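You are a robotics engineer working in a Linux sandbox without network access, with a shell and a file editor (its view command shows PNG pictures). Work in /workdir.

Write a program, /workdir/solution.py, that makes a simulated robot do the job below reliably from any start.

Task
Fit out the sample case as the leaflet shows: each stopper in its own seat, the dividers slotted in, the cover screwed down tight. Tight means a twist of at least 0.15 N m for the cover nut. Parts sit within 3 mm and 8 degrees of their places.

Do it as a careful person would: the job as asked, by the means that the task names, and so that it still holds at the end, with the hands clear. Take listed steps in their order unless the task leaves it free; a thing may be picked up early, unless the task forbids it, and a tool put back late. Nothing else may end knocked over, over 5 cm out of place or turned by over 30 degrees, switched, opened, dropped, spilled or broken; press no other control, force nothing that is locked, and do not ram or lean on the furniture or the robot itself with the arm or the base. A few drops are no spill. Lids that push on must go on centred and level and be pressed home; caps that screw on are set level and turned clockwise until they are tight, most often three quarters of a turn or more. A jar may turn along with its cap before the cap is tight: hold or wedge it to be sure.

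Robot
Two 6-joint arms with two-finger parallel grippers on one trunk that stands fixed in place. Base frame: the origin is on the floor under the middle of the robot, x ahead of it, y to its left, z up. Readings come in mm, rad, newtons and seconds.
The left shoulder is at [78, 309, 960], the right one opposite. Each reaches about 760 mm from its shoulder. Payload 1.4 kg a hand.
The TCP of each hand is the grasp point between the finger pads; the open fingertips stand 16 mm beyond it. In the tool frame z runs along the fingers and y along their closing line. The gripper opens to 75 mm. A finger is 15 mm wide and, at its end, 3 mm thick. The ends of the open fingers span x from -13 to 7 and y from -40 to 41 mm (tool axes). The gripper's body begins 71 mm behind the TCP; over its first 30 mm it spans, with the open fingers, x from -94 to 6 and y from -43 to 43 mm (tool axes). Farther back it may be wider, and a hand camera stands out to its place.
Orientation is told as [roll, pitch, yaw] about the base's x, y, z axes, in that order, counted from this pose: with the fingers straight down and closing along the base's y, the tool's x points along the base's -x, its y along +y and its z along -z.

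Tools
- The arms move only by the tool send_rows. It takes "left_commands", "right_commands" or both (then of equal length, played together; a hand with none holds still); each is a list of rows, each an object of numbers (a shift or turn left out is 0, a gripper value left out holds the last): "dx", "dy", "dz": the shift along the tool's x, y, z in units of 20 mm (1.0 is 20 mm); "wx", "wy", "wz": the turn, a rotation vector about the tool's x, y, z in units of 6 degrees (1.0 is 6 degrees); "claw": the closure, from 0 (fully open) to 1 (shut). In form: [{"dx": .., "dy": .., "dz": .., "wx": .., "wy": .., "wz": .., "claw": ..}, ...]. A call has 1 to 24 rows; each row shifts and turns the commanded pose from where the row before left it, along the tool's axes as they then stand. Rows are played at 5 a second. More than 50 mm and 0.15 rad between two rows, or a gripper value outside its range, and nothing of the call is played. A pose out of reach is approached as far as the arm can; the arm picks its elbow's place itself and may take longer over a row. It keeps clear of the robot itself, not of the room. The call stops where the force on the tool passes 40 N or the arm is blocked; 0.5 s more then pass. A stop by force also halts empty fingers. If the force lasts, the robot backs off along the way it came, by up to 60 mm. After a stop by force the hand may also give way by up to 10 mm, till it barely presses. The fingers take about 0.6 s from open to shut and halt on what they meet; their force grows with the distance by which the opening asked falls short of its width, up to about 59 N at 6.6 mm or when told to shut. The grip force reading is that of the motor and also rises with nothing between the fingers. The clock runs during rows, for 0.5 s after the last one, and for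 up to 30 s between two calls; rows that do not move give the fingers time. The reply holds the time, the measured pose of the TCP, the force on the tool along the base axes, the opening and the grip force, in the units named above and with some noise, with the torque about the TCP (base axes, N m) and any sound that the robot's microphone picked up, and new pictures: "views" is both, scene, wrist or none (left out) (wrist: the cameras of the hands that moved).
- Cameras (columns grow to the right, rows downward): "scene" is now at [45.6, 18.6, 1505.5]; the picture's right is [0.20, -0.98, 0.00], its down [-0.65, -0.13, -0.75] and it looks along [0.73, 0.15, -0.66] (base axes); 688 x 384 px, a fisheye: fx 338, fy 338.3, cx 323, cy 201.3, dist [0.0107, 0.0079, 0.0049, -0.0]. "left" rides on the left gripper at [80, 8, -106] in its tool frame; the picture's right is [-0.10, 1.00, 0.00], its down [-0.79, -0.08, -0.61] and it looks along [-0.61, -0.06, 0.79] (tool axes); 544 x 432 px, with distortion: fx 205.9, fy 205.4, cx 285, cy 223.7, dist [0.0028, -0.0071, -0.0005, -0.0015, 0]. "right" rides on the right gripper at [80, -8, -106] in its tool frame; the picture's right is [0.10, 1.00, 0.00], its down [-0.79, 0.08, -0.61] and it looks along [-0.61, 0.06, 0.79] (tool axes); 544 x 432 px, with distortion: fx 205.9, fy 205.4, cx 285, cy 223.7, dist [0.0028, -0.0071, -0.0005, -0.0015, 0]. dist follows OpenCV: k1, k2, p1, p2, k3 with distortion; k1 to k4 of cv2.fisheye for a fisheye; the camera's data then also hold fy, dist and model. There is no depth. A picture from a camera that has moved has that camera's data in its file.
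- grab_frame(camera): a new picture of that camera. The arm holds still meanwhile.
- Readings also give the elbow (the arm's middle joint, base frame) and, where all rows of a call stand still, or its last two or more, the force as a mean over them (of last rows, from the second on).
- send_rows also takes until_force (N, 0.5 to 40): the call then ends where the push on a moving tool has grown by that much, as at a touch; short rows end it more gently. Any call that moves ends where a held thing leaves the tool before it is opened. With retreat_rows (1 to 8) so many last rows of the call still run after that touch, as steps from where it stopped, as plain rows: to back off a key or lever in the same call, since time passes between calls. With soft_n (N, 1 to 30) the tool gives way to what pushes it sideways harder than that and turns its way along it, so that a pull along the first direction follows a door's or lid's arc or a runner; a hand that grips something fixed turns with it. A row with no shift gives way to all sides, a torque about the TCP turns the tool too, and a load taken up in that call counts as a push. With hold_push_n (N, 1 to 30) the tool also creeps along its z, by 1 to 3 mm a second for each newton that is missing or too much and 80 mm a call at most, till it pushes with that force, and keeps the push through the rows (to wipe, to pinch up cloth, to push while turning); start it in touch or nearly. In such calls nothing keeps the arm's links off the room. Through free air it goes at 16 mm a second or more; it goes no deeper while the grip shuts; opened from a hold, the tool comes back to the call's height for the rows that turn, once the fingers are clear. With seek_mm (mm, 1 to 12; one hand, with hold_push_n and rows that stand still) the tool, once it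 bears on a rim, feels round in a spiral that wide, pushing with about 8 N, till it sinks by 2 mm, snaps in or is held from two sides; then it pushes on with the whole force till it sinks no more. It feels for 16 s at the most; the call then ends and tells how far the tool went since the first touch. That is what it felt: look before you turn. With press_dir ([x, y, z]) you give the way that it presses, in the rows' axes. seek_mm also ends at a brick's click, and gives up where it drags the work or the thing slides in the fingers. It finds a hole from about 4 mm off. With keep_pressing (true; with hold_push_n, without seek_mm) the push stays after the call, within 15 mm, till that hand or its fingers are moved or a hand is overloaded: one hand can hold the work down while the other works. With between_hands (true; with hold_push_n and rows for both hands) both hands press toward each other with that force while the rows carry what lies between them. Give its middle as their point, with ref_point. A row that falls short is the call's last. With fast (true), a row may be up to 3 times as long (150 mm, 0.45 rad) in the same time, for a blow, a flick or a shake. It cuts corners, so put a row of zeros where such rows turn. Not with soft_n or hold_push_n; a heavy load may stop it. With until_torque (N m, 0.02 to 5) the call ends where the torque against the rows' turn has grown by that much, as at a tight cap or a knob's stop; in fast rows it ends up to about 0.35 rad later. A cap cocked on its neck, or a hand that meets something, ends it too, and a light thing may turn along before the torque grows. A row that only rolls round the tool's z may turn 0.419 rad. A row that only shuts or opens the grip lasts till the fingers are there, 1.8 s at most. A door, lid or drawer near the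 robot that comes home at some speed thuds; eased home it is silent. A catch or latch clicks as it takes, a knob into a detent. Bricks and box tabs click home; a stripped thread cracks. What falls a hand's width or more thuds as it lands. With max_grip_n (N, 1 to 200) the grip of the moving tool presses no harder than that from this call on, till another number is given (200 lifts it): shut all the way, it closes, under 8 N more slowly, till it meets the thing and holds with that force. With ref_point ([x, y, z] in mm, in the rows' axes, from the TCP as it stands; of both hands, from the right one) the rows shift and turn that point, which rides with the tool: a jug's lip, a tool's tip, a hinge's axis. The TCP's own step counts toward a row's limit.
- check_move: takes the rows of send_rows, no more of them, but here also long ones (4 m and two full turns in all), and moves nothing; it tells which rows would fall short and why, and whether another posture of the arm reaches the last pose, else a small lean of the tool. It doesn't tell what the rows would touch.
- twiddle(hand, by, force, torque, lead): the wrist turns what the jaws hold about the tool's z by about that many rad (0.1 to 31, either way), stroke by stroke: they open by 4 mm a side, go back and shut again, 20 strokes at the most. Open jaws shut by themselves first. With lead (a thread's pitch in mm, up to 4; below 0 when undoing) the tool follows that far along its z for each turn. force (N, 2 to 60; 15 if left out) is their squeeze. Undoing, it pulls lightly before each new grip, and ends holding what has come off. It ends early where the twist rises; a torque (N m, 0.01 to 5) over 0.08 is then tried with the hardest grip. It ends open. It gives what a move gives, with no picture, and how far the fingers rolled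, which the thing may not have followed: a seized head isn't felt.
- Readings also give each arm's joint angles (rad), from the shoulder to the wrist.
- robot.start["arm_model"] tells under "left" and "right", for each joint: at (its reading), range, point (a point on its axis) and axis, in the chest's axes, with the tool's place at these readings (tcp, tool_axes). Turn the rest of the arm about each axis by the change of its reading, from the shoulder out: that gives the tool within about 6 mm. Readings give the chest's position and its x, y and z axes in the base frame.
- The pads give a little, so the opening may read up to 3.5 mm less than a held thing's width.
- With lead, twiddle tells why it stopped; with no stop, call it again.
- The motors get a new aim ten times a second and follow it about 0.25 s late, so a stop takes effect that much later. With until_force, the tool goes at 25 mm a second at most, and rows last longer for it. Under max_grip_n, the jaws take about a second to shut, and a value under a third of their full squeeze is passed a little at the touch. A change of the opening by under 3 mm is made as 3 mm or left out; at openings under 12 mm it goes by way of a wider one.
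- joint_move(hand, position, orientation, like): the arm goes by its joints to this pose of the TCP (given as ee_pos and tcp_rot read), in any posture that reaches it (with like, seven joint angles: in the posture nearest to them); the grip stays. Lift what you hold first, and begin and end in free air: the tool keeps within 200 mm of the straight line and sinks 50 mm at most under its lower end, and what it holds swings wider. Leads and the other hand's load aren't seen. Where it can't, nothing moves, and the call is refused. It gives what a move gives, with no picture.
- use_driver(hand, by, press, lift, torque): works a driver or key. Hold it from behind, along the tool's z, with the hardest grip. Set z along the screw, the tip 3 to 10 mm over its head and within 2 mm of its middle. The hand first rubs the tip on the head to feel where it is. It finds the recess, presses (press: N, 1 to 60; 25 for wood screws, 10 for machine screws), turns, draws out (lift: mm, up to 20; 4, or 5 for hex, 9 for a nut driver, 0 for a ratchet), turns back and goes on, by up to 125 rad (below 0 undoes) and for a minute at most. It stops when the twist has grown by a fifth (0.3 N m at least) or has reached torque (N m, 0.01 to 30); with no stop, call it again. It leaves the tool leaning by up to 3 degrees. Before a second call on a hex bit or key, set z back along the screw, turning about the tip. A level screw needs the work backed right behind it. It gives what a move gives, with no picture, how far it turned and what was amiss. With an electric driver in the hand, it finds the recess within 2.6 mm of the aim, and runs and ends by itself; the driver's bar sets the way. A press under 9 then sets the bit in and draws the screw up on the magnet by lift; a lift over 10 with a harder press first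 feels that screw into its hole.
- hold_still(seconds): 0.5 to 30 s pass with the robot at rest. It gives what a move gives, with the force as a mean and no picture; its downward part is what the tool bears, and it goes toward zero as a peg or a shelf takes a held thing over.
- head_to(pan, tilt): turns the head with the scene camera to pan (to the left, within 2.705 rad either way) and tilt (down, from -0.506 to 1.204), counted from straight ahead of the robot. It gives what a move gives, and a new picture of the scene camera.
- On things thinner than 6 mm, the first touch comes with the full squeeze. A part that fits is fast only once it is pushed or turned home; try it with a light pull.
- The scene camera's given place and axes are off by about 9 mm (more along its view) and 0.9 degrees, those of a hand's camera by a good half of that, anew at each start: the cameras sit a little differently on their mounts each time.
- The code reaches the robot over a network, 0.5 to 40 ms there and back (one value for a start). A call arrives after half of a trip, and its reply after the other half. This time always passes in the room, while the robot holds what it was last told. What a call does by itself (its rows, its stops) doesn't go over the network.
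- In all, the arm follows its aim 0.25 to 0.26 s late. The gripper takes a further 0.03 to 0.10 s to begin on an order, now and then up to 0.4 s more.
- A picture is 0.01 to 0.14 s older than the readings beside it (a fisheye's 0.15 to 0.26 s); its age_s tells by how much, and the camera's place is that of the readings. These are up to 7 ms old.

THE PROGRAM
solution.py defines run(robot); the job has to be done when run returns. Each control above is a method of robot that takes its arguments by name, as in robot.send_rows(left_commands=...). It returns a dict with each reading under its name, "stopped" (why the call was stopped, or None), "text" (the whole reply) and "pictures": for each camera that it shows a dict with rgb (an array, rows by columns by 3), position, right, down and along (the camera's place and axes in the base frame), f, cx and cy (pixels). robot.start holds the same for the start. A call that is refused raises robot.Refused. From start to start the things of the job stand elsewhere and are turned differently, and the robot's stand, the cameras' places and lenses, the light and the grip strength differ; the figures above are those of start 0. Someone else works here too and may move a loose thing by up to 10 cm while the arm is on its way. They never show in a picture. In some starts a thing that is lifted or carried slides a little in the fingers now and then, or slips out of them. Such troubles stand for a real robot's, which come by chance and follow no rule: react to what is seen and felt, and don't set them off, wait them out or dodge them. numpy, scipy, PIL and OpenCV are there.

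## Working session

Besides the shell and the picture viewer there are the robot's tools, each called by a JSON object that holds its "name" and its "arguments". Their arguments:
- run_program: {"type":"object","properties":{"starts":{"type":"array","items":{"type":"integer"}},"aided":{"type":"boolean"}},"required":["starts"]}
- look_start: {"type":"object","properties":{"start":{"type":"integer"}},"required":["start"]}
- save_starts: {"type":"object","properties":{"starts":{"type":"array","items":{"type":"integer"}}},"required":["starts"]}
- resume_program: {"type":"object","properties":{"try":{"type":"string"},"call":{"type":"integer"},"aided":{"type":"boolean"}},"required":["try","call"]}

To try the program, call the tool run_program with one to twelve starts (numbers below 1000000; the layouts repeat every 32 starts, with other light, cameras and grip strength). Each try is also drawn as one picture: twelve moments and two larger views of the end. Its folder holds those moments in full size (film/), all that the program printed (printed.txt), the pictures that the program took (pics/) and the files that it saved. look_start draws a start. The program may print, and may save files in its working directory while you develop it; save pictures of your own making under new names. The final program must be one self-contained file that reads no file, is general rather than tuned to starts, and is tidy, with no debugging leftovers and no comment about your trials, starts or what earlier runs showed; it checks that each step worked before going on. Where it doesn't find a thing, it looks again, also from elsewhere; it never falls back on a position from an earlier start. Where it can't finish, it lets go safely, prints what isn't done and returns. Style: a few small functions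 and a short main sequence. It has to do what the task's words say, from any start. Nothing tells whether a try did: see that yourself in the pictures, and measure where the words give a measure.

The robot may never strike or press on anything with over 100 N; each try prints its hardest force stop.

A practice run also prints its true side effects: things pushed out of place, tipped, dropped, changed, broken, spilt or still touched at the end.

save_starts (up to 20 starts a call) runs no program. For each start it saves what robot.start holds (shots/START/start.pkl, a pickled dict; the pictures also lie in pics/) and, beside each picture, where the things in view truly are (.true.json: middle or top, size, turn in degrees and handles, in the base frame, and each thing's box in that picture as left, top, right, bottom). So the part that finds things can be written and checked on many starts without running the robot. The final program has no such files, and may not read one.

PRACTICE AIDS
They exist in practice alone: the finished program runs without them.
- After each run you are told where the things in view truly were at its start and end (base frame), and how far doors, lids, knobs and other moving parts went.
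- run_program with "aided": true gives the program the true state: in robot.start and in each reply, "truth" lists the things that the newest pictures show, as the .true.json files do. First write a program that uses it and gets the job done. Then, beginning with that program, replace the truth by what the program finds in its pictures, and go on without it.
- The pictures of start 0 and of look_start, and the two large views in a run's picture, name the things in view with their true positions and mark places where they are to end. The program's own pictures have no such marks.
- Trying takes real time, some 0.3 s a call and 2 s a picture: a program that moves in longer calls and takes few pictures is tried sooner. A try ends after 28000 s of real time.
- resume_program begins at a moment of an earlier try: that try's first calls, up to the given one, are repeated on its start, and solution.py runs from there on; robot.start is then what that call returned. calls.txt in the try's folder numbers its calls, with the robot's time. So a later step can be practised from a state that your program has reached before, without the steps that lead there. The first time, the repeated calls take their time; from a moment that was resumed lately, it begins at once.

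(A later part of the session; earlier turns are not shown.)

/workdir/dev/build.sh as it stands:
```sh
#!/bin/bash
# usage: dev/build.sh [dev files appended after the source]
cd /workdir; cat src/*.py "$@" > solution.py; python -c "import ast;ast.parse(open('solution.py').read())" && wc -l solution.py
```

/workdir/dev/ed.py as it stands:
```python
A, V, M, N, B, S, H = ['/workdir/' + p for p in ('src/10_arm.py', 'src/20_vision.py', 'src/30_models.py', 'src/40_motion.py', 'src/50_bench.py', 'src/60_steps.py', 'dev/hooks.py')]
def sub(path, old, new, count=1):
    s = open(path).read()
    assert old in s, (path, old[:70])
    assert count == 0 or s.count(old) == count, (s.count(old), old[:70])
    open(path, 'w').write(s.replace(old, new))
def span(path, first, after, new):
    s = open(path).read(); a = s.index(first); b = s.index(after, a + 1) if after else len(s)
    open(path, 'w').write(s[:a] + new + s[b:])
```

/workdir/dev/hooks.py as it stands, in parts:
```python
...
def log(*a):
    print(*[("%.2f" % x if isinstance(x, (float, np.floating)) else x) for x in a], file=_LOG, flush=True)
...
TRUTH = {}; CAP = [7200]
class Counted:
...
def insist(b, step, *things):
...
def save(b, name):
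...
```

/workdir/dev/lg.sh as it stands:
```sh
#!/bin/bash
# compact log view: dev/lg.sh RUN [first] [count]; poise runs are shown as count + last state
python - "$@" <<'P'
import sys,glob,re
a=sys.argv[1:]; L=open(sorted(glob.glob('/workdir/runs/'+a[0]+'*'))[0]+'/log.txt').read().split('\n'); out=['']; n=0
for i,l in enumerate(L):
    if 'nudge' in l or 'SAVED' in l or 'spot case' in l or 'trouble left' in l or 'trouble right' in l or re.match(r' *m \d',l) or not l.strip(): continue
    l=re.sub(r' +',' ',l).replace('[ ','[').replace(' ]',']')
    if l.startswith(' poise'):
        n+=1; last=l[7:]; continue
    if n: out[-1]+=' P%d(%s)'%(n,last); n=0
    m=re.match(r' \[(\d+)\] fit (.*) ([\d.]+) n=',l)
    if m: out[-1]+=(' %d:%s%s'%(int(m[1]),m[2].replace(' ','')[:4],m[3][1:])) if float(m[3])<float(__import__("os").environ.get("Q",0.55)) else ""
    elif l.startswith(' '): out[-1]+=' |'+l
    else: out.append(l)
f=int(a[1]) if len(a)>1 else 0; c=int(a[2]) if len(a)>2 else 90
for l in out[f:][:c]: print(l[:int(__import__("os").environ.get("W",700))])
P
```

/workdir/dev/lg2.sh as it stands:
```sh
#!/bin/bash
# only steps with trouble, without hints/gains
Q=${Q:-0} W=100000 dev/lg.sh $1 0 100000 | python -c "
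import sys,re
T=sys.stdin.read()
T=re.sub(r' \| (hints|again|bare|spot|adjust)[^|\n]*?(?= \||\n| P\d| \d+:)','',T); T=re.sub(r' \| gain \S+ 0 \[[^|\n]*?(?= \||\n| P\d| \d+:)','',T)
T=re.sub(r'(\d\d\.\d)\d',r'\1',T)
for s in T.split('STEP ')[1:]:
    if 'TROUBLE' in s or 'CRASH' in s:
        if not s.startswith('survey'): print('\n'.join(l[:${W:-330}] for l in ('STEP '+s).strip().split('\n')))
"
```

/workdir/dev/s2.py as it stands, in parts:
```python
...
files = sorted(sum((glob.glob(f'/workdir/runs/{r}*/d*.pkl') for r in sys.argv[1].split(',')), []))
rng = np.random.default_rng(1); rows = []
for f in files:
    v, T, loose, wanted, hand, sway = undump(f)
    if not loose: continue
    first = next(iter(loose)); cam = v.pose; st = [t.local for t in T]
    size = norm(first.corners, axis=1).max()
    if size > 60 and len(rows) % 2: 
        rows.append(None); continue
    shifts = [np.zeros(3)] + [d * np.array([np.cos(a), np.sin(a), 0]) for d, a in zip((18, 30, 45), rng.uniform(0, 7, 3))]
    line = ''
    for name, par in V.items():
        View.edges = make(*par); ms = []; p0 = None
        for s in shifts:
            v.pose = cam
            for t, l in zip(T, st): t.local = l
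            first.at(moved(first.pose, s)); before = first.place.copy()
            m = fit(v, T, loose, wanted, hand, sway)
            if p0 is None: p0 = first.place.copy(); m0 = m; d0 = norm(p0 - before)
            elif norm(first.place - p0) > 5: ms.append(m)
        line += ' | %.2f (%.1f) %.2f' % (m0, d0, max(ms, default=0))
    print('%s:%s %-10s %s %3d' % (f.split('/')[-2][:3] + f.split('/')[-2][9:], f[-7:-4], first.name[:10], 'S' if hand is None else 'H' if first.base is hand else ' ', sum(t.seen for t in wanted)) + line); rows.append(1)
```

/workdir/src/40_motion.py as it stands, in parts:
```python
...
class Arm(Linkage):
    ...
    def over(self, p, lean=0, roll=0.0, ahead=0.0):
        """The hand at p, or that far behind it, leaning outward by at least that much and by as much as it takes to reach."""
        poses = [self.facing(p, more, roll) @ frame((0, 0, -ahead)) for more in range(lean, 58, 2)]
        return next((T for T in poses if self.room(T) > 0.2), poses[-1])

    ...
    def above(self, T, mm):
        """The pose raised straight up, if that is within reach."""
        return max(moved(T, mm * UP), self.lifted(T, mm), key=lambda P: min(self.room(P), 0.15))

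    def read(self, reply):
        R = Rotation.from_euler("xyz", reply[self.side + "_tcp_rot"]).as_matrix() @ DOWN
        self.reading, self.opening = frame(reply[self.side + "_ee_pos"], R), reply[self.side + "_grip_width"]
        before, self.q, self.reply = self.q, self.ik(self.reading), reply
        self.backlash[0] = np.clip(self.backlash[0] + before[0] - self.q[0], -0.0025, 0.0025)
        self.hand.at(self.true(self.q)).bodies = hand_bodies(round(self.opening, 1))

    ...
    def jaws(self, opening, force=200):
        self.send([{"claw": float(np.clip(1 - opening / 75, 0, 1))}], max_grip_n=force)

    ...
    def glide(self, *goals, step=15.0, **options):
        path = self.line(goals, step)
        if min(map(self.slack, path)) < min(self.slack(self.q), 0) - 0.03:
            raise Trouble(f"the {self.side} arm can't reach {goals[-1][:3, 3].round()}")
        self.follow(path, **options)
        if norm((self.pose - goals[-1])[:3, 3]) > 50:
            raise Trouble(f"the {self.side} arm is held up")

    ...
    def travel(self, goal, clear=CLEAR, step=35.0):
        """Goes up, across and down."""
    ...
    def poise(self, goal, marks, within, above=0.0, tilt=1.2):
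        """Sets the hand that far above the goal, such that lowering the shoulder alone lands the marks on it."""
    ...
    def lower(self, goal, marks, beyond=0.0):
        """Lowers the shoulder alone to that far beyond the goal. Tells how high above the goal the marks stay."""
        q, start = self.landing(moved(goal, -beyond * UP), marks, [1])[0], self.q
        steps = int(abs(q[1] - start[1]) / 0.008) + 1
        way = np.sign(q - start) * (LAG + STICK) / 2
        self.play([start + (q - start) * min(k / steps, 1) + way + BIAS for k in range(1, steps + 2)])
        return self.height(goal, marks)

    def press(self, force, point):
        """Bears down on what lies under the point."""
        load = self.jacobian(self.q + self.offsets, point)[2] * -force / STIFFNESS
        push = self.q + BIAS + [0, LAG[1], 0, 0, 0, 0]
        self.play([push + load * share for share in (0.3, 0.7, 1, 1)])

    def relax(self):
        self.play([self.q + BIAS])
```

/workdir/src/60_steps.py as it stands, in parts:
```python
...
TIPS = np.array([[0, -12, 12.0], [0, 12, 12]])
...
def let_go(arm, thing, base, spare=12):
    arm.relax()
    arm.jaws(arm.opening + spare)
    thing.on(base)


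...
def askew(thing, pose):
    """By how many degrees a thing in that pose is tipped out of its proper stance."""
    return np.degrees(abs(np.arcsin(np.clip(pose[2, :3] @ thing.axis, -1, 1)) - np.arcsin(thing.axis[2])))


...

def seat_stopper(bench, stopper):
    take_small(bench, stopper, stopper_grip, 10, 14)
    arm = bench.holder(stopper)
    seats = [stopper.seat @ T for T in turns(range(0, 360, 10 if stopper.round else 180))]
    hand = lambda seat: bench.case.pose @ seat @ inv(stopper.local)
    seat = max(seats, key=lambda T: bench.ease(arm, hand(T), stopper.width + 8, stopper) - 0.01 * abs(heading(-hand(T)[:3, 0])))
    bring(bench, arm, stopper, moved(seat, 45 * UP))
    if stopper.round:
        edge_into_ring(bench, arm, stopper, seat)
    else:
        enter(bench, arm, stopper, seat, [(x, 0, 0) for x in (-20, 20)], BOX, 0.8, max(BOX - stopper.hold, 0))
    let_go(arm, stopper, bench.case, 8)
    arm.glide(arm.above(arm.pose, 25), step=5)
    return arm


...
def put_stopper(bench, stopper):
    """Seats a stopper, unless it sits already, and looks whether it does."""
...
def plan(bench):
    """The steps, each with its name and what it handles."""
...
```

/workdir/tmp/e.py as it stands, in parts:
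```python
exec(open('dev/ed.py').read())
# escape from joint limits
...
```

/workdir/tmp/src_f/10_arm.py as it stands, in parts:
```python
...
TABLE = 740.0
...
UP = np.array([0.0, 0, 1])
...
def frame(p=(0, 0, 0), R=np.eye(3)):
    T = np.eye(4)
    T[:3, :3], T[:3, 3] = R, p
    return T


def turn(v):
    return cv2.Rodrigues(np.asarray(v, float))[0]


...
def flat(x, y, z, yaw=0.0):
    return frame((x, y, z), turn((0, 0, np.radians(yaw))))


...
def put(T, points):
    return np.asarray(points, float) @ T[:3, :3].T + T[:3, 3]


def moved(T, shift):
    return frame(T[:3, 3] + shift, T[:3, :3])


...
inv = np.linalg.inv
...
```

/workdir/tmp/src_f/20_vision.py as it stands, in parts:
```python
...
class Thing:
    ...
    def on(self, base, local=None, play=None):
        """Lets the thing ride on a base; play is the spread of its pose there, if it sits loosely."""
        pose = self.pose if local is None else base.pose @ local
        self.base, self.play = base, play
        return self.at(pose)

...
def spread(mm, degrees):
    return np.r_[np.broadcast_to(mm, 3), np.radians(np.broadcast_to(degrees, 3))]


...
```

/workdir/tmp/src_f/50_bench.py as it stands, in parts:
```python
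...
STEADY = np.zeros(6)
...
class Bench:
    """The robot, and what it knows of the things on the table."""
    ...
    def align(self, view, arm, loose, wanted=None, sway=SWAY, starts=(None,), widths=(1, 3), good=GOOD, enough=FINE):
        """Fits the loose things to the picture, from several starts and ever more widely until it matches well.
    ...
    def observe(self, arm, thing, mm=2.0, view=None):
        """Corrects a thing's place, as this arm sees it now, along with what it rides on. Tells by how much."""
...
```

```bash
cd /workdir && python - <<'E'
exec(open('dev/ed.py').read())
sub(S,"""def seat_stopper(bench, stopper):""",'''def level_head(bench, arm, stopper):
    """A stopper's head may jam askew in its ring; the loosened fingers press it flat."""
    let_go(arm, stopper, bench.case, 4)
    tt(bench, arm, stopper, "before")  # DEV
    arm.glide(moved(arm.pose, -6 * UP), step=1.5, push=1)
    log(" touch", (inv(stopper.pose) @ arm.pose @ frame((5.5, 0, 16)))[:3, 3])  # DEV
    arm.press(5, stopper.place)
    log(" press", (inv(stopper.pose) @ arm.pose @ frame((5.5, 0, 16)))[:3, 3])  # DEV


def seat_stopper(bench, stopper):''')
sub(S,"""    let_go(arm, stopper, bench.case, 8)
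    arm.glide(arm.above(arm.pose, 25), step=5)
    return arm""","""    if len(stopper.bodies) > 1:
        level_head(bench, arm, stopper)
    let_go(arm, stopper, bench.case, stopper.width + 7 - arm.opening if stopper.base is bench.case else 8)
    arm.glide(arm.above(arm.pose, 25), step=5)
    return arm""")
open(H,'a').write('''
def tt(b, arm, t, tag):
    if not TRUTH: return
    x = [x for x in b.robot.grab_frame(camera=arm.side).get("truth") or [] if x["name"] == t.name]
    log(" " + tag, x[0]["tilt"] if x else -1)
''')
open('dev/x_level.py','w').write('''
_heights = heights
LOOSE = [0]
def heights(thing, marks): return _heights(thing, marks) - LOOSE[0]
def again(b, t):
    arm = seat_stopper(b, t)
    t.on(b.case, t.seat)
    put_stopper(b, t)
    tt(b, arm, t, "after")
    view = arm.view()
    b.align(view, arm, {t: spread((0.5, 0.5, 1), (4, 4, 0))}, sway=STEADY)
    log(" seen tilt", askew(t, t.pose), t.local[:3, 3] - t.seat[:3, 3])
    t.on(b.case, t.seat)
def main(robot):
    robot = Counted(robot); b = Bench(robot); CAP[0] = 1500
    for name, step, *things in plan(b)[:6]: insist(b, step, *things)
    k = 0
    while time.time() - _T0 < 1200:
        LOOSE[0] = 1.0 * (k % 2 == 0)
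        insist(b, again, b.stoppers[(6, 8, 6, 5, 6)[k % 5]]); k += 1
    log("END", robot.t, "real", int(time.time() - _T0))
''')
E
dev/build.sh dev/hooks.py dev/x_level.py
```

```text
2184 solution.py
```

{"name": "run_program", "arguments": {"starts": [39,4,8,57], "aided": true}}

```text
start 39: the program ran to its end; ended at 1149 s after 909 calls; force stops 0; side effects: none; picture: runs/050_start39/film.png
truly, at the start (base frame, mm): sample case middle [566.0, 14.0, 770.0], turned -93.0 degrees; long wine cork middle [477.0, -414.0, 760.0], turned -99.0 degrees; natural wine cork middle [501.0, -263.0, 760.0], turned -99.0 degrees; fat sparkling cork middle [470.0, -465.0, 763.0], turned -99.0 degrees; dark granule cork middle [493.0, -313.0, 759.0], turned -99.0 degrees; short wine cork middle [485.0, -364.0, 759.0], turned -99.0 degrees; plastic-top stopper middle [556.0, -375.0, 764.0], turned -99.0 degrees; wood-top stopper middle [541.0, -476.0, 765.0], turned -99.0 degrees; jar bung middle [572.0, -274.0, 760.0], turned -99.0 degrees; metal-top stopper middle [564.0, -324.0, 764.0], turned -99.0 degrees; tapered flask cork middle [549.0, -425.0, 764.0], turned -99.0 degrees; long divider middle [723.0, 39.0, 766.0], turned -96.0 degrees; short divider middle [709.0, -335.0, 766.0], turned -72.0 degrees; short divider middle [743.0, -324.0, 766.0], turned -72.0 degrees; short divider middle [778.0, -313.0, 766.0], turned -72.0 degrees; short divider middle [812.0, -301.0, 766.0], turned -72.0 degrees
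truly, at the end (base frame, mm): sample case middle [428.0, -5.0, 770.0], turned -88.0 degrees; natural wine cork middle [501.0, -263.0, 760.0], turned -99.0 degrees; fat sparkling cork middle [470.0, -465.0, 763.0], turned -99.0 degrees; plastic-top stopper middle [459.0, 117.0, 764.0], turned 102.0 degrees; wood-top stopper middle [460.0, 57.0, 765.0], turned -73.0 degrees; jar bung middle [572.0, -274.0, 760.0], turned -99.0 degrees; metal-top stopper middle [466.0, -64.0, 765.0], turned -96.0 degrees; long divider middle [723.0, 39.0, 766.0], turned -96.0 degrees; short divider middle [709.0, -335.0, 766.0], turned -72.0 degrees; short divider middle [743.0, -324.0, 766.0], turned -72.0 degrees; short divider middle [778.0, -313.0, 766.0], turned -72.0 degrees; short divider middle [812.0, -301.0, 766.0], turned -72.0 degrees; case cover middle [567.0, 296.0, 753.0], turned 2.0 degrees; cover nut middle [433.0, 428.0, 746.0], turned -22.0 degrees; cover nut middle [512.0, 433.0, 746.0], turned -39.0 degrees; cover nut middle [422.0, -540.0, 746.0], turned 161.0 degrees

start 4: the program ran to its end; ended at 1193 s after 944 calls; force stops 0; side effects: none; picture: runs/050_start4/film.png
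truly, at the start (base frame, mm): sample case middle [562.0, 15.0, 770.0], turned -91.0 degrees; long wine cork middle [464.0, -377.0, 760.0], turned -79.0 degrees; natural wine cork middle [436.0, -227.0, 760.0], turned -79.0 degrees; fat sparkling cork middle [473.0, -428.0, 763.0], turned -79.0 degrees; dark granule cork middle [445.0, -277.0, 759.0], turned -79.0 degrees; short wine cork middle [454.0, -327.0, 759.0], turned -79.0 degrees; plastic-top stopper middle [525.0, -314.0, 764.0], turned -79.0 degrees; wood-top stopper middle [544.0, -414.0, 765.0], turned -79.0 degrees; jar bung middle [506.0, -214.0, 760.0], turned -79.0 degrees; metal-top stopper middle [516.0, -264.0, 764.0], turned -79.0 degrees; tapered flask cork middle [534.0, -364.0, 764.0], turned -79.0 degrees; long divider middle [753.0, -19.0, 766.0], turned -99.0 degrees; short divider middle [649.0, -330.0, 766.0], turned -75.0 degrees; short divider middle [684.0, -321.0, 766.0], turned -75.0 degrees; short divider middle [718.0, -312.0, 766.0], turned -75.0 degrees; short divider middle [753.0, -303.0, 766.0], turned -75.0 degrees
truly, at the end (base frame, mm): sample case middle [433.0, 11.0, 770.0], turned -89.0 degrees; long wine cork middle [464.0, -377.0, 761.0], turned -79.0 degrees; fat sparkling cork middle [473.0, -428.0, 763.0], turned -79.0 degrees; plastic-top stopper middle [467.0, 132.0, 764.0], turned 102.0 degrees; wood-top stopper middle [467.0, 72.0, 765.0], turned -59.0 degrees; metal-top stopper middle [470.0, -49.0, 765.0], turned -81.0 degrees; tapered flask cork middle [534.0, -364.0, 764.0], turned -79.0 degrees; long divider middle [753.0, -19.0, 766.0], turned -99.0 degrees; short divider middle [649.0, -330.0, 766.0], turned -75.0 degrees; short divider middle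 [684.0, -321.0, 766.0], turned -75.0 degrees; short divider middle [718.0, -312.0, 766.0], turned -75.0 degrees; short divider middle [753.0, -303.0, 766.0], turned -75.0 degrees; case cover middle [688.0, 299.0, 753.0], turned 0.0 degrees; cover nut middle [429.0, 280.0, 746.0], turned -60.0 degrees; cover nut middle [463.0, 348.0, 746.0], turned -93.0 degrees; cover nut middle [426.0, -515.0, 746.0], turned -146.0 degrees

start 8: the program ran to its end; ended at 1169 s after 955 calls; force stops 0; side effects: none; picture: runs/050_start8/film.png
truly, at the start (base frame, mm): sample case middle [569.0, -4.0, 770.0], turned -95.0 degrees; long wine cork middle [455.0, -382.0, 760.0], turned -91.0 degrees; natural wine cork middle [459.0, -229.0, 760.0], turned -91.0 degrees; fat sparkling cork middle [454.0, -433.0, 763.0], turned -91.0 degrees; dark granule cork middle [458.0, -280.0, 759.0], turned -91.0 degrees; short wine cork middle [456.0, -331.0, 759.0], turned -91.0 degrees; plastic-top stopper middle [528.0, -333.0, 764.0], turned -91.0 degrees; wood-top stopper middle [526.0, -435.0, 765.0], turned -91.0 degrees; jar bung middle [531.0, -231.0, 760.0], turned -91.0 degrees; metal-top stopper middle [530.0, -282.0, 764.0], turned -91.0 degrees; tapered flask cork middle [527.0, -384.0, 764.0], turned -91.0 degrees; long divider middle [743.0, 31.0, 766.0], turned -99.0 degrees; short divider middle [658.0, -331.0, 766.0], turned -77.0 degrees; short divider middle [693.0, -323.0, 766.0], turned -77.0 degrees; short divider middle [728.0, -314.0, 766.0], turned -77.0 degrees; short divider middle [763.0, -306.0, 766.0], turned -77.0 degrees
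truly, at the end (base frame, mm): sample case middle [437.0, 6.0, 770.0], turned -85.0 degrees; long wine cork middle [455.0, -382.0, 761.0], turned -91.0 degrees; fat sparkling cork middle [454.0, -433.0, 763.0], turned -91.0 degrees; short wine cork middle [456.0, -331.0, 759.0], turned -91.0 degrees; plastic-top stopper middle [461.0, 129.0, 764.0], turned 115.0 degrees; wood-top stopper middle [466.0, 68.0, 765.0], turned -86.0 degrees; metal-top stopper middle [477.0, -51.0, 765.0], turned -94.0 degrees; tapered flask cork middle [527.0, -384.0, 764.0], turned -91.0 degrees; long divider middle [743.0, 31.0, 766.0], turned -99.0 degrees; short divider middle [658.0, -331.0, 766.0], turned -77.0 degrees; short divider middle [693.0, -323.0, 766.0], turned -77.0 degrees; short divider middle [728.0, -314.0, 766.0], turned -77.0 degrees; short divider middle [763.0, -306.0, 766.0], turned -77.0 degrees; case cover middle [676.0, 311.0, 753.0], turned -4.0 degrees; cover nut middle [426.0, 286.0, 746.0], turned -46.0 degrees; cover nut middle [429.0, 365.0, 746.0], turned -57.0 degrees

start 57: the program ran to its end; ended at 1199 s after 956 calls; force stops 0; side effects: none; picture: runs/050_start57/film.png
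truly, at the start (base frame, mm): sample case middle [594.0, -5.0, 770.0], turned -84.0 degrees; long wine cork middle [446.0, -413.0, 760.0], turned -98.0 degrees; natural wine cork middle [466.0, -262.0, 760.0], turned -98.0 degrees; fat sparkling cork middle [439.0, -464.0, 763.0], turned -98.0 degrees; dark granule cork middle [460.0, -312.0, 759.0], turned -98.0 degrees; short wine cork middle [453.0, -363.0, 759.0], turned -98.0 degrees; plastic-top stopper middle [524.0, -372.0, 764.0], turned -98.0 degrees; wood-top stopper middle [511.0, -473.0, 765.0], turned -98.0 degrees; jar bung middle [538.0, -271.0, 760.0], turned -98.0 degrees; metal-top stopper middle [531.0, -322.0, 764.0], turned -98.0 degrees; tapered flask cork middle [517.0, -423.0, 764.0], turned -98.0 degrees; long divider middle [748.0, 0.0, 766.0], turned -94.0 degrees; short divider middle [657.0, -272.0, 766.0], turned -80.0 degrees; short divider middle [693.0, -266.0, 766.0], turned -80.0 degrees; short divider middle [728.0, -260.0, 766.0], turned -80.0 degrees; short divider middle [764.0, -254.0, 766.0], turned -80.0 degrees
truly, at the end (base frame, mm): sample case middle [416.0, 10.0, 770.0], turned -93.0 degrees; long wine cork middle [446.0, -413.0, 761.0], turned -98.0 degrees; fat sparkling cork middle [439.0, -464.0, 763.0], turned -98.0 degrees; plastic-top stopper middle [457.0, 128.0, 764.0], turned 0.0 degrees; wood-top stopper middle [454.0, 68.0, 765.0], turned -47.0 degrees; metal-top stopper middle [448.0, -51.0, 765.0], turned -103.0 degrees; tapered flask cork middle [517.0, -423.0, 764.0], turned -98.0 degrees; long divider middle [748.0, 0.0, 766.0], turned -94.0 degrees; short divider middle [657.0, -272.0, 766.0], turned -80.0 degrees; short divider middle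 [693.0, -266.0, 766.0], turned -80.0 degrees; short divider middle [728.0, -260.0, 766.0], turned -80.0 degrees; short divider middle [764.0, -254.0, 766.0], turned -80.0 degrees; case cover middle [591.0, 323.0, 753.0], turned -2.0 degrees; cover nut middle [442.0, 463.0, 746.0], turned 26.0 degrees; cover nut middle [430.0, 539.0, 746.0], turned -40.0 degrees; cover nut middle [417.0, -549.0, 746.0], turned -128.0 degrees
Trouble: the fingers didn't get the wood-top stopper.
Trouble: the left arm was stopped: stopped in row 6 (left hand): the held thing left the tool; the commanded pose is now the measured one.
The wood-top stopper has fallen out of the fingers.
```

```bash
cd /workdir && cat > tmp/t10.py <<'E'
import re,glob,sys
for f in sorted(glob.glob(f'/workdir/runs/{sys.argv[1]}*/log.txt')):
    out=[]
    for part in open(f).read().split('STEP ')[1:]:
        g=lambda p:(re.findall(p,part) or ['nan nan nan'])[-1]
        if part.startswith('again'):
            out.append('%s%d %s>%s(s%.0f) %.0f,%.0f>%.0f,%.0f'%(part[6],part.count('drawn'),g(r'before (\S+)').replace('.0',''),g(r'after (\S+)').replace('.0',''),float(g(r'seen tilt (\S+)').split()[0]),*map(float,g(r'touch \[(.*?)\]').split()[::2]),*map(float,g(r'press \[(.*?)\]').split()[::2])))
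    print(f[14:-8],'; '.join(out))
E
python tmp/t10.py 050; W=400 dev/lg2.sh 050_start57 | cut -c1-400
```

```text
050_start39 w1 3>1(s1) -7,14>-7,13; m1 2>2(s0) -4,15>-6,12; w1 1>1(s0) -4,14>-5,14; p1 0>0(s1) -6,12>-7,10; w1 2>1(s0) -5,15>-5,14; w1 0>0(s0) -5,15>-5,14; m1 1>1(s0) -4,16>-4,13; w1 1>0(s0) -5,14>-4,13; p1 2>2(s0) -1,12>-1,11; w1 1>1(s0) -4,14>-4,13; w1 2>1(s0) -5,14>-5,13; m1 2>1(s0) -4,15>-5,12; w1 0>0(s0) -5,14>-5,13; p1 1>1(s0) -1,11>-1,10; w1 2>1(s0) -5,15>-5,14; w1 2>1(s0) -2,16>-4,13; m1 2>1(s0) -1,15>-2,13
050_start4 w1 0>0(s0) -5,15>-7,11; m1 3>3(s0) -5,13>-6,13; w1 0>0(s0) -5,15>-5,14; p1 14>12(s3) -5,9>-8,4; w1 0>0(s0) -6,15>-6,14; w1 0>0(s0) -4,15>-5,14; m1 3>2(s0) -3,14>-2,13; w1 0>0(s0) -4,15>-4,14; p1 2>2(s0) -2,12>-2,12; w1 0>0(s0) -4,15>-3,14; w1 0>0(s0) -3,14>-3,12; m1 6>6(s2) -5,16>-5,15; w1 0>0(s0) -4,14>-5,13; p1 1>1(s0) -2,12>-1,12; w1 0>0(s0) -4,15>-4,15; w1 0>0(s0) -5,15>-6,14; m1 3>3(s1) -5,14>-5,13; w1 0>0(s0) -4,15>-4,14
050_start57 w1 2>3(s1) -3,17>-5,14; m1 1>3(s1) -4,15>-4,13; w1 1>2(s0) -4,15>-4,14; p1 1>2(s0) -6,13>-6,11; w1 3>3(s0) -5,16>-5,15; w2 1>1(s0) -4,16>-4,16; m1 2>1(s0) -4,15>-5,14; w2 1>1(s0) -3,15>-3,14; p1 2>1(s0) -6,16>-6,15; w1 1>1(s0) -1,16>-2,15; w1 2>1(s0) -3,14>-3,14; m1 1>1(s0) -3,14>-3,13; w1 0>1(s0) -4,16>-4,15; p1 2>1(s0) -2,12>-2,12; w1 1>1(s0) -3,15>-3,14
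050_start8 w1 0>1(s1) -7,15>-8,13; m1 1>3(s1) -6,13>-6,12; w1 1>1(s0) -3,17>-3,15; p1 1>1(s0) -5,12>-5,10; w1 2>2(s0) -6,15>-6,14; w1 0>0(s0) -3,16>-3,14; m1 1>1(s0) -2,16>-2,13; w1 0>0(s0) -5,14>-5,13; p1 0>0(s0) -2,12>-2,12; w1 2>2(s0) -5,13>-6,11; w1 1>1(s0) -5,15>-5,14; m1 1>1(s1) -4,16>-5,13; w1 0>0(s0) -5,15>-5,14; p1 1>1(s0) -2,14>-1,12; w1 0>0(s0) -5,16>-5,13; w1 0>0(s0) -3,16>-3,15
STEP again wood-top stopper 607.7 call 477 real 694
wood-top stopper left 23.4 [0.07 0. -1.] 558.8 P16(0.88 1.02 h -2.4) P16(0.41 1.43 h -2.6) P16(3.78 1.00 h -0.2) | gripped 33.2 [-1.59 -0.67 -1.37]
TROUBLE the fingers didn't get the wood-top stopper 677.8 | [202] trouble scene | gain 0.37 0.92 [472.1 69.2 749.6] [-0.08 0.04 1.]
wood-top stopper left 23.3 [0.15 -0.04 -0.99] 702.7 P3(0.43 0.62 h -0.7) | gripped 19.0 [0.85 0.12 0.91] P2(0.50 0.39 h 5.8) | drawn [-0.51 0.17 3.29] [0.64] | level [0.44 0.66 1.88] | level [0.33 0.61 2.15] | level [0.38 0.62 1.51] P2(0.60 1.08 h 3.9) P4(0.14 0.83 h 4.8) | drawn [-0.16 0.52 3.95] [1.12] | level [-0.23 0.63 1.26] | before 1 | touch [-3.1 -2.03 14.7] | press [-3.46 -1.58 13.7] | of
STEP again wood-top stopper 1093.3 call 874 real 1195
wood-top stopper left 23.2 [0.07 0. -1.] 1087.6 P7(0.28 0.50 h -0.3) | gripped 19.0 [-0.22 0.04 0.1] | HEARD 1120.4 stopped in row 6 (left hand): the held thing left the tool; the commanded pose is now the measured one
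TROUBLE the left arm was stopped: stopped in row 6 (left hand): the held thing left the tool; the commanded pose is now the measured one 1121.1 | [357] trouble scene | gain 0.45 0.93 [469.9 68. 748.9] [0.04 -0. 1.]
wood-top stopper left 23.0 [0.1 0. -1.] 1146.0 P4(0.70 0.66 h -0.4) | gripped 19.1 [-0.68 -0.37 0.46] P4(0.63 0.38 h 4.2) | drawn [-0.22 -0.87 3.16] [-0.58] | level [0. -0.06 0.87] | before 1 | touch [-3.07 -0.8 15.2] | press [-3.19 -0.86 14.1] | off seat [-0. 0. 0.] 0.00 | off seat [0.6 -0.11 0.] 0.00 | after 1 | seen tilt 0.00 [0.6 -0.11 -0.] | TRUE [34.9 59.9 25.] tilt 1
END 1198.5 real 1301
```

```bash
cd /workdir && python - <<'E'
import re
P=open('runs/050_start4/log.txt').read().split('STEP ')[1:]
P=[p for p in P if p.startswith('again')]
for k in (3,11):
    print('\n'.join(re.sub(' +',' ',l) for l in P[k].split('\n') if 'nudge' not in l and 'poise' not in l).replace('\n',' |'))
E
```

```text
again plastic-top stopper 400.10 call 294 real 480 |plastic-top stopper right 19.96 [ 0.53 0. -0.85] 400.10 | m 0.94 w 0.94 | [132] fit tray 0.94 n=532 | m 0.75 w 0.76 | [133] fit plastic-to 0.76 n=53 | m 0.94 w 0.91 | [134] fit tray 0.93 n=564 | m 0.89 w 0.93 | [135] fit plastic-to 0.91 n=54 | m 0.96 w 0.95 | [136] fit tray 0.96 n=577 | m 0.89 w 0.92 | [137] fit plastic-to 0.91 n=50 | gripped 19.40 [ 0.51 -0.14 1.22] | m 0.89 w 0.93 | [138] fit plastic-to 0.91 n=33 | m 0.89 w 0.82 | [139] fit case 0.86 n=349 | m 0.78 w 0.64 | [140] fit plastic-to 0.71 n=38 | m 0.72 w 0.57 | [141] fit plastic-to 0.65 n=36 | m 0.72 w 0.58 | [142] fit plastic-to 0.65 n=40 | m 0.89 w 0.82 | [143] fit case 0.86 n=306 | m 0.71 w 0.70 | [144] fit plastic-to 0.71 n=39 | m 0.73 w 0.68 | [145] fit plastic-to 0.70 n=42 | m 0.77 w 0.70 | [146] fit plastic-to 0.73 n=44 | m 0.84 w 0.78 | [147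] fit case 0.81 n=321 | m 0.81 w 0.75 | [148] fit plastic-to 0.78 n=44 | m 0.84 w 0.75 | [149] fit case 0.79 n=334 | m 0.77 w 0.73 | [150] fit plastic-to 0.75 n=44 | m 0.86 w 0.78 | [151] fit case 0.82 n=325 | drawn [-1.31 1.62 3.17] [0.82] | level [-1.53 -0.86 0.77] | before 14 | touch [-5.23 -0.47 9.38] | press [-7.54 -0.95 4.06] | off seat [ 0. -0. 0.] 0.00 | m 0.85 w 0.81 | [152] fit case 0.83 n=339 | m 0.62 w 0.62 | [153] fit plastic-to 0.62 n=47 | m 0.63 w 0.61 | [154] fit plastic-to 0.62 n=43 | off seat [0.65 2.05 0. ] 0.00 | after 12 | m 0.70 w 0.69 | [155] fit plastic-to 0.70 n=44 | m 0.75 w 0.75 | [156] fit plastic-to 0.75 n=45 | seen tilt 3.38 [1.38 1.53 1.36] | TRUE [ 35.1 120.4 26. ] tilt 12 |
again metal-top stopper 827.00 call 646 real 879 |metal-top stopper right 23.52 [ 0.07 -0. -1. ] 827.00 | m 0.96 w 0.93 | [278] fit case 0.95 n=471 | m 0.80 w 0.83 | [279] fit metal-top 0.82 n=38 | m 0.94 w 0.90 | [280] fit case 0.92 n=441 | m 0.85 w 0.89 | [281] fit metal-top 0.87 n=45 | m 0.94 w 0.85 | [282] fit case 0.89 n=414 | m 0.85 w 0.87 | [283] fit metal-top 0.86 n=52 | m 0.93 w 0.86 | [284] fit case 0.90 n=419 | m 0.91 w 0.94 | [285] fit metal-top 0.92 n=51 | gripped 19.20 [-0.27 -0.06 -0.4 ] | m 0.85 w 0.88 | [286] fit metal-top 0.87 n=38 | m 0.90 w 0.83 | [287] fit case 0.87 n=431 | m 0.84 w 0.82 | [288] fit metal-top 0.83 n=54 | m 0.94 w 0.91 | [289] fit case 0.93 n=445 | m 0.81 w 0.78 | [290] fit metal-top 0.80 n=54 | m 0.93 w 0.89 | [291] fit case 0.91 n=430 | drawn [-0.85 2.4 2.05] [-0.39] | level [ 1.36 -0.08 0.6 ] | before 6 | touch [-4.61 -0.21 15.63] | press [-4.98 -0.58 14.96] | off seat [ 0. -0. 0.] 0.00 | m 0.93 w 0.91 | [292] fit case 0.92 n=429 | m 0.81 w 0.82 | [293] fit metal-top 0.82 n=40 | off seat [0.69 0.09 0. ] 0.00 | after 6 | m 0.89 w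 0.90 | [294] fit metal-top 0.89 n=41 | seen tilt 1.87 [ 0.53 0.3 -0.02] | TRUE [ 34.9 -60.6 26. ] tilt 6 |
```

```bash
cd /workdir && cat dev/m.py; python dev/m.py 050_start4 5 1 300,280,720,660 138 140 146 150 153 156 290 293 294 279
```

```text
import sys,cv2,numpy as np
# m.py run cols scale [x0,y0,x1,y1] n n n...
run,cols,sc=sys.argv[1],int(sys.argv[2]),float(sys.argv[3]); a=sys.argv[4:]; box=None
import glob
run=sorted(glob.glob('/workdir/runs/'+run+'*'))[0]
if ',' in a[0]: box=[int(x) for x in a[0].split(',')]; a=a[1:]
ims=[]
for n in a:
    im=cv2.imread(f'{run}/f{int(n):03d}.jpg')
    if box: im=im[box[1]:box[3],box[0]:box[2]]
    im=cv2.resize(im,None,fx=sc,fy=sc,interpolation=cv2.INTER_AREA if sc<1 else cv2.INTER_CUBIC); cv2.putText(im,n,(3,14),0,0.5,(0,255,255),1); ims.append(im)
H=max(i.shape[0] for i in ims);W=max(i.shape[1] for i in ims)
ims=[cv2.copyMakeBorder(i,0,H-i.shape[0],0,W-i.shape[1],0) for i in ims]
while len(ims)%cols: ims.append(ims[0]*0)
cv2.imwrite('/workdir/tmp/a.png',np.vstack([np.hstack(ims[i:i+cols]) for i in range(0,len(ims),cols)]))
```

View /workdir/tmp/a.png

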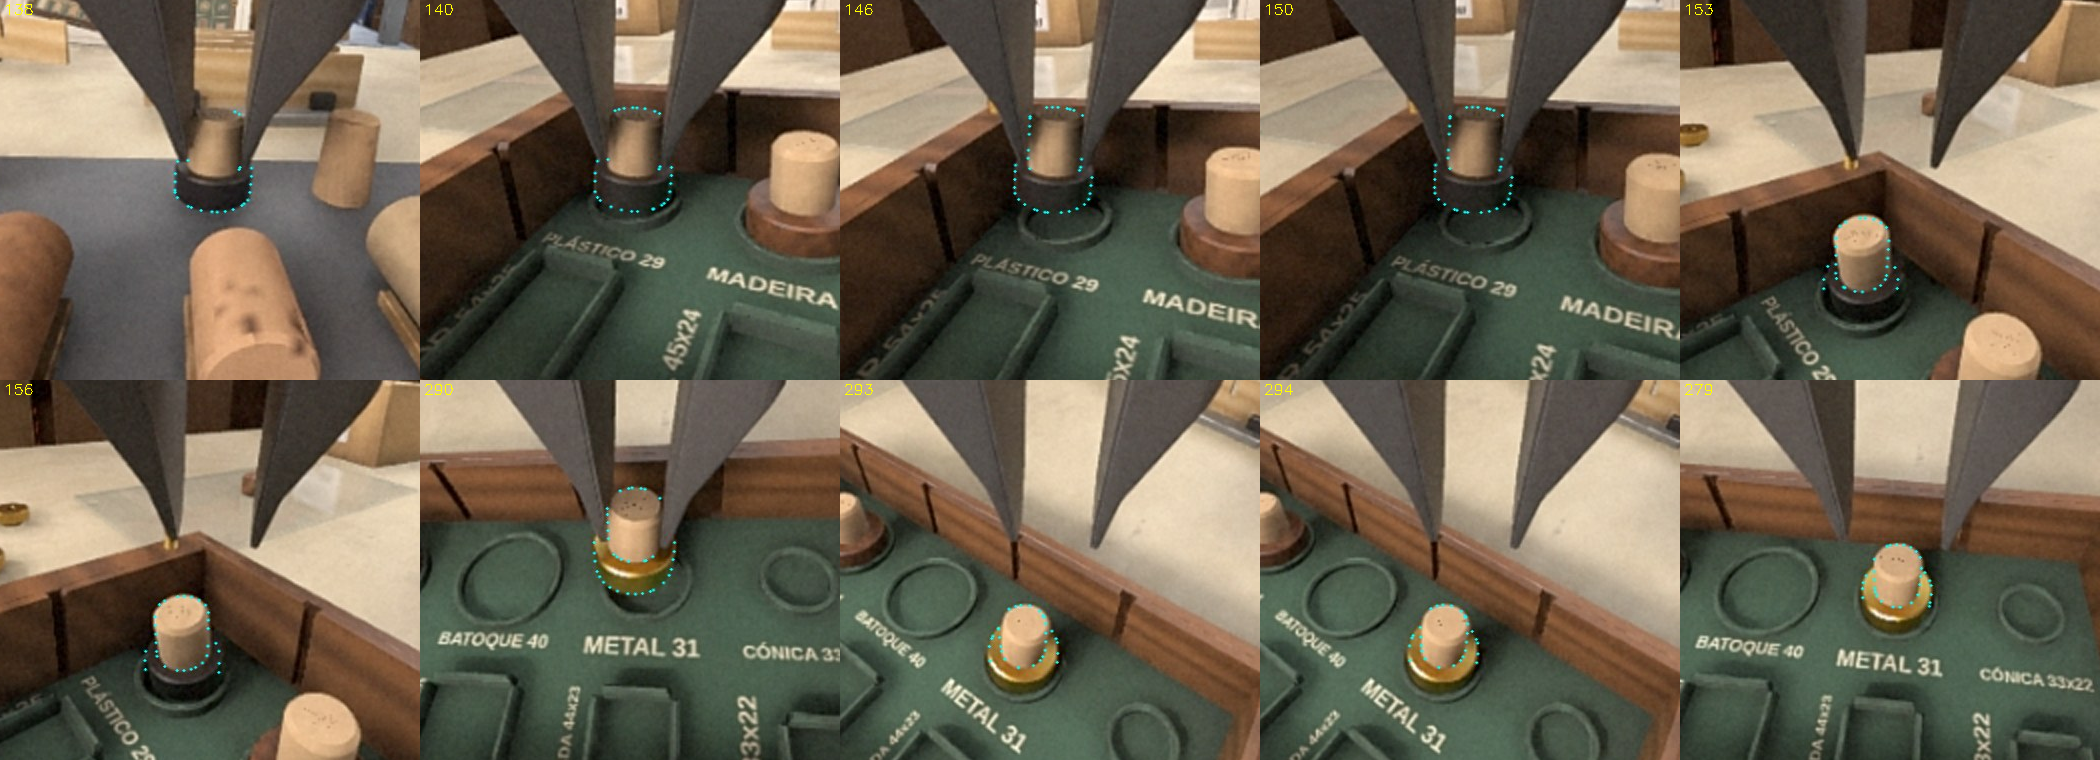

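```bash
cd /workdir && sed -n 110,275p src/20_vision.py
```

```text
        c, (k1, k2, k3, k4, *_) = put(inv(self.pose), points), self.data["dist"]
        x, y = np.moveaxis(c[..., :2] / np.maximum(c[..., 2:], 1.0), -1, 0)
        r2 = np.clip(x * x + y * y, 1e-12, 5)
        if self.data["model"] == "fisheye":
            t = np.arctan(np.sqrt(r2))
            k = t * (1 + k1 * t ** 2 + k2 * t ** 4 + k3 * t ** 6 + k4 * t ** 8) / np.sqrt(r2)
            x, y = x * k, y * k
        else:
            k = 1 + k1 * r2 + k2 * r2 ** 2
            x, y = x * k + 2 * k3 * x * y + k4 * (r2 + 2 * x * x), y * k + k3 * (r2 + 2 * y * y) + 2 * k4 * x * y
        return np.stack([self.data["f"] * x + self.data["cx"], self.data["fy"] * y + self.data["cy"]], -1)

    def sample(self, image, uv):
        uv = uv.astype(np.float32)
        return cv2.remap(image, uv[..., 0], uv[..., 1], cv2.INTER_CUBIC, borderMode=cv2.BORDER_REPLICATE)

    def cast(self, things, points):
        """For the ray to each point: the number of the first body met, and its distance."""
        rays = points - self.eye
        rays /= norm(rays, axis=1)[:, None]
        far = np.array([body.hit(put(inv(t.pose), self.eye), rays @ t.pose[:3, :3])
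                        for t in things for body in t.bodies])
        return np.where(np.isfinite(far.min(0)), far.argmin(0), -1), far.min(0)

    def colours(self, things, points):
        """What is expected in the direction of each point."""
        palette = np.array([body.colour for t in things for body in t.bodies] + [NAMES.index("other")])
        return palette[self.cast(things, points.reshape(-1, 3))[0]].reshape(points.shape[:-1])

    def shows(self, points):
        uv, size = self.pixels(points), np.array(self.rgb.shape[1::-1])
        return np.all((uv > 4) & (uv < size - 5), -1) & (put(inv(self.pose), points)[..., 2] > 20)

    def outlines(self, things, wanted, gap=3.0):
        """Points on the visible outlines of the wanted things, with what is expected at either side."""
        eye, f, found = self.eye, self.data["f"], []
        bodies = [(t, body) for t in things for body in t.bodies]
        for number, (thing, body) in enumerate(bodies):
            if thing in wanted and body.trust:
                ends = put(thing.pose, body.outline(put(inv(thing.pose), eye)))
                depth = norm(ends - eye, axis=2)[..., None]
                rays = (ends - eye) / depth
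                length = np.r_[0, np.cumsum(norm(rays[:, 1] - rays[:, 0], axis=1))] * f
                at = np.arange(gap / 2, length[-1], gap)
                edge = np.searchsorted(length, at) - 1
                share = ((at - length[edge]) / np.diff(length)[edge])[:, None]
                weights = np.stack([1 - share, share], 1) / depth[edge]
                points = (ends[edge] * weights).sum(1) / weights.sum(1)
                out = np.cross(points - eye, ends[edge, 1] - ends[edge, 0])
                out *= (np.sign(out @ (eye - put(thing.pose, body.middle))) / norm(out, axis=1))[:, None]
                found.append(np.c_[points, out, np.full(len(at), number)])
        found = np.vstack(found)
        found = found[self.shows(found[:, :3])]
        points, out, number = found[:, :3], found[:, 3:6], found[:, 6].astype(int)
        far = norm(points - eye, axis=1)
        nudge = out * (far / f)[:, None]
        first, depth = self.cast(things, np.vstack([points + k * nudge for k in (-0.2, -1.2, 0.4, 1.8)]))
        first, depth = first.reshape(4, -1), depth.reshape(4, -1)
        colours = np.array([body.colour for _, body in bodies] + [NAMES.index("other")])[first]
        good = (first[0] == number) & (colours[1] == colours[0]) & (colours[2] == colours[3]) \
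            & (colours[2] != colours[0]) & (depth[2:].min(0) > far - 0.04 * far)
        owners = np.array([wanted.index(t) if t in wanted else -1 for t, _ in bodies])
        trust = np.array([body.trust for _, body in bodies])
        return points[good], out[good], owners[number[good]], trust[number[good]], colours[0, good], colours[2, good]

    def edges(self, points, out, inside, outside, reach):
        """How like the expected edge the picture is, at each whole pixel across the outline.
        Shade and sheen can turn an edge's brightness round, so any edge counts a little unless its hues speak against it."""
        uv = self.pixels(points)
        along = self.pixels(points + np.cross(out, points - self.eye) * 0.002) - uv
        along /= norm(along, axis=1)[:, None]
        normal = along[:, ::-1] * [1, -1]
        normal *= np.sign(((self.pixels(points + 0.3 * out) - uv) * normal).sum(1))[:, None]
        line = uv[:, None] + normal[:, None] * np.arange(-reach - 1, reach + 2)[:, None]
        tones = np.mean([self.sample(self.tones, line + k * along[:, None]) for k in (-1.5, 0, 1.5)], 0)
        change, wanted = tones[:, 2:] - tones[:, :-2], (TONES[outside] - TONES[inside])[:, None]
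        size, step = norm(wanted, axis=2), norm(change, axis=2)
        rise = np.maximum((change * wanted).sum(2) / size, 0) ** 2 / (step + 1e-3)
        against = np.minimum((change * wanted)[..., 1:].sum(2) / (norm(wanted[..., 1:], axis=2) + 0.1), 0)
        return uv, normal, np.maximum(peaks(rise / (0.3 * size + 0.02)), 0.4 * peaks(np.maximum(step + 1.5 * against, 0) / 0.06))

    def sharpen(self, uv, normal, offset):
        """The edge near each offset, to a fraction of a pixel."""
        steps = np.arange(-2.5, 2.6, 0.5)
        rgb = self.sample(self.rgb, uv[:, None] + normal[:, None] * (offset[:, None] + steps)[..., None])
        slope = np.einsum("nlc,nc->nl", rgb[:, 2:] - rgb[:, :-2], rgb[:, -2] - rgb[:, 1])
        weight = np.maximum(slope - 0.5 * slope.max(1)[:, None], 0) + 1e-6
        return offset + weight @ steps[1:-1] / weight.sum(1)


class Views(View):
    """Several pictures side by side, to be fitted as one. Its points are those of its latest outlines."""

    def __init__(self, views):
        self.views, self.pose, self.counts = views, views[0].pose, []
        self.rgb, self.tones = np.hstack([v.rgb for v in views]), np.hstack([v.tones for v in views])

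    eye = property(lambda self: np.repeat([v.eye for v in self.views], self.counts, 0))
    parts = property(lambda self: self.views)

    def outlines(self, things, wanted, gap=3.0):
        found = [view.outlines(things, wanted, gap) for view in self.views]
        self.counts = [len(points) for points, *_ in found]
        return [np.concatenate(column) for column in zip(*found)]

    def pixels(self, points):
        shares = zip(self.views, np.split(points, np.cumsum(self.counts)))
        return np.vstack([view.pixels(own) + (k * view.rgb.shape[1], 0) for k, (view, own) in enumerate(shares)])


def peaks(rows):
    """Near 1 where a row has a local maximum above 1."""
    highest = np.maximum(rows, np.maximum(np.roll(rows, 1, 1), np.roll(rows, -1, 1)))
    return np.tanh(rows ** 2) * (rows / (highest + 1e-6)) ** 3


def twist(v):
    return frame(v[:3], turn(v[3:]))


def spread(mm, degrees):
    return np.r_[np.broadcast_to(mm, 3), np.radians(np.broadcast_to(degrees, 3))]


def on_table(mm, degrees):
    return spread((mm, mm, 0), (0, 0, degrees))


def fit(view, things, loose, wanted=None, hand=None, sway=np.zeros(6)):
    """Moves the loose things ({thing: spread}), and sways the camera along with its hand,
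    until the outlines of the wanted things lie on the picture's edges. Tells what share of them does."""
    wanted = list(wanted or loose)
    scale = np.concatenate([sway] + list(loose.values()))
    free, pivot = np.flatnonzero(scale), frame((hand or view).pose[:3, 3])
    camera, grip, starts = view.pose, hand and hand.pose, [thing.local for thing in loose]

    def apply(x):
        v = np.zeros(len(scale))
        v[free] = x * scale[free]
        shift = pivot @ twist(v[:6]) @ inv(pivot)
        view.pose = shift @ camera
        if hand:
            hand.at(shift @ grip)
        for thing, start, own in zip(loose, starts, v[6:].reshape(-1, 6)):
            thing.local = start @ twist(own)

    def slopes(points, out, owner, uv, normal):
        pull = out * (((view.pixels(points + 0.1 * out) - uv) * normal).sum(1) / 0.1)[:, None]
        movers = [(pivot, -1.0 * np.array([not t.rides(hand) for t in wanted]))]
        movers += [(thing.pose, np.array([t.rides(thing) for t in wanted])) for thing in loose]
        parts = [np.c_[pull @ T[:3, :3], np.cross(points - T[:3, 3], pull) @ T[:3, :3]] * follows[owner, None]
                 for T, follows in movers]
        return (np.hstack(parts) * scale)[:, free]

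    x, rng = np.zeros(len(free)), np.random.default_rng(0)
    for stage in range(4):
        points, out, owner, trust, inside, outside = view.outlines(things, wanted, 3.0 if stage else 4.0)
        if len(points) < 6:
            apply(0 * x)
            for thing in wanted:
                thing.seen = thing.match = 0.0
            return 0.0
        uv, normal, _ = view.edges(points, out, inside, outside, 0)
        J = slopes(points, out, owner, uv, normal)
        doubt = max(np.percentile(norm(J, axis=1), 80) / (1, 3.5, 99, 99)[stage], 1.0)
        reach = int(min(2.5 * doubt + 3, 60))
```

```bash
cd /workdir && python - <<'E'
exec(open('dev/ed.py').read())
span(S,"def level_head(","def seat_stopper(","")
sub(S,"""    if len(stopper.bodies) > 1:
        level_head(bench, arm, stopper)
    let_go(arm, stopper, bench.case, stopper.width + 7 - arm.opening if stopper.base is bench.case else 8)
""","""    let_go(arm, stopper, bench.case, 8)
""")
open('dev/x_level.py','w').write('''
rng = np.random.default_rng(1)
_edge = edge_into_ring
def edge_into_ring(b, arm, t, seat):
    a, k = rng.uniform(0, 6.28), rng.uniform(0.08, 0.24)
    log(" meant", np.degrees(k))
    _edge(b, arm, t, seat @ frame(k * t.corners[:, 0].max() * UP, turn((k * np.cos(a), k * np.sin(a), 0))))
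K = [0]
def looks(b, arm, t):
    views = []
    for roll in (-75, 0, 75):
        arm.travel(arm.over(put(b.case.pose, t.seat[:3, 3]) + [0, 0, 78], 5, roll) @ frame((-5, 0, 0)), TABLE + 80)
        views.append(arm.view())
    x = [x for x in TRUTH["last"] if x["name"] == t.name]
    b.shots = [(v.data, v.pose) for v in views], x, b.stoppers.index(t), arm.side
    K[0] += 1; save(b, "lv%02d" % K[0]); b.shots = None
    log(" before", x[0]["tilt"] if x else -1)
    return x[0]["tilt"] if x else -1
def again(b, t):
    arm = seat_stopper(b, t)
    t.on(b.case, t.seat)
    if looks(b, arm, t) < 3: return
    hand = lambda: arm.over(put(t.pose, t.corners[:, 2].max() * UP), 0, 0, 16)
    arm.travel(arm.above(hand(), 20), TABLE + 80)
    b.observe(arm, b.case)
    arm.jaws(0, 5)
    arm.poise(hand(), TIPS, 1.2, 8, tilt=3)
    arm.lower(hand(), TIPS, 1)
    for f in (0, 5, 12):
        if f: arm.press(f, hand()[:3, 3])
        tt(b, arm, t, "F%d" % f); log(" at", (inv(hand()) @ arm.pose)[:3, 3].round(1))
    arm.relax()
    arm.glide(arm.above(hand(), 25), step=5)
    arm.jaws(35)
    tt(b, arm, t, "after")
    put_stopper(b, t)
def main(robot):
    robot = Counted(robot); b = Bench(robot); CAP[0] = 1400
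    for name, step, *things in plan(b)[:6]: insist(b, step, *things)
    k = 0
    while time.time() - _T0 < 1150:
        insist(b, again, b.stoppers[(6, 8, 5, 7, 9)[k % 5]]); k += 1
    log("END", robot.t, "real", int(time.time() - _T0))
''')
E
dev/build.sh dev/hooks.py dev/x_level.py
```

```text
2194 solution.py
```

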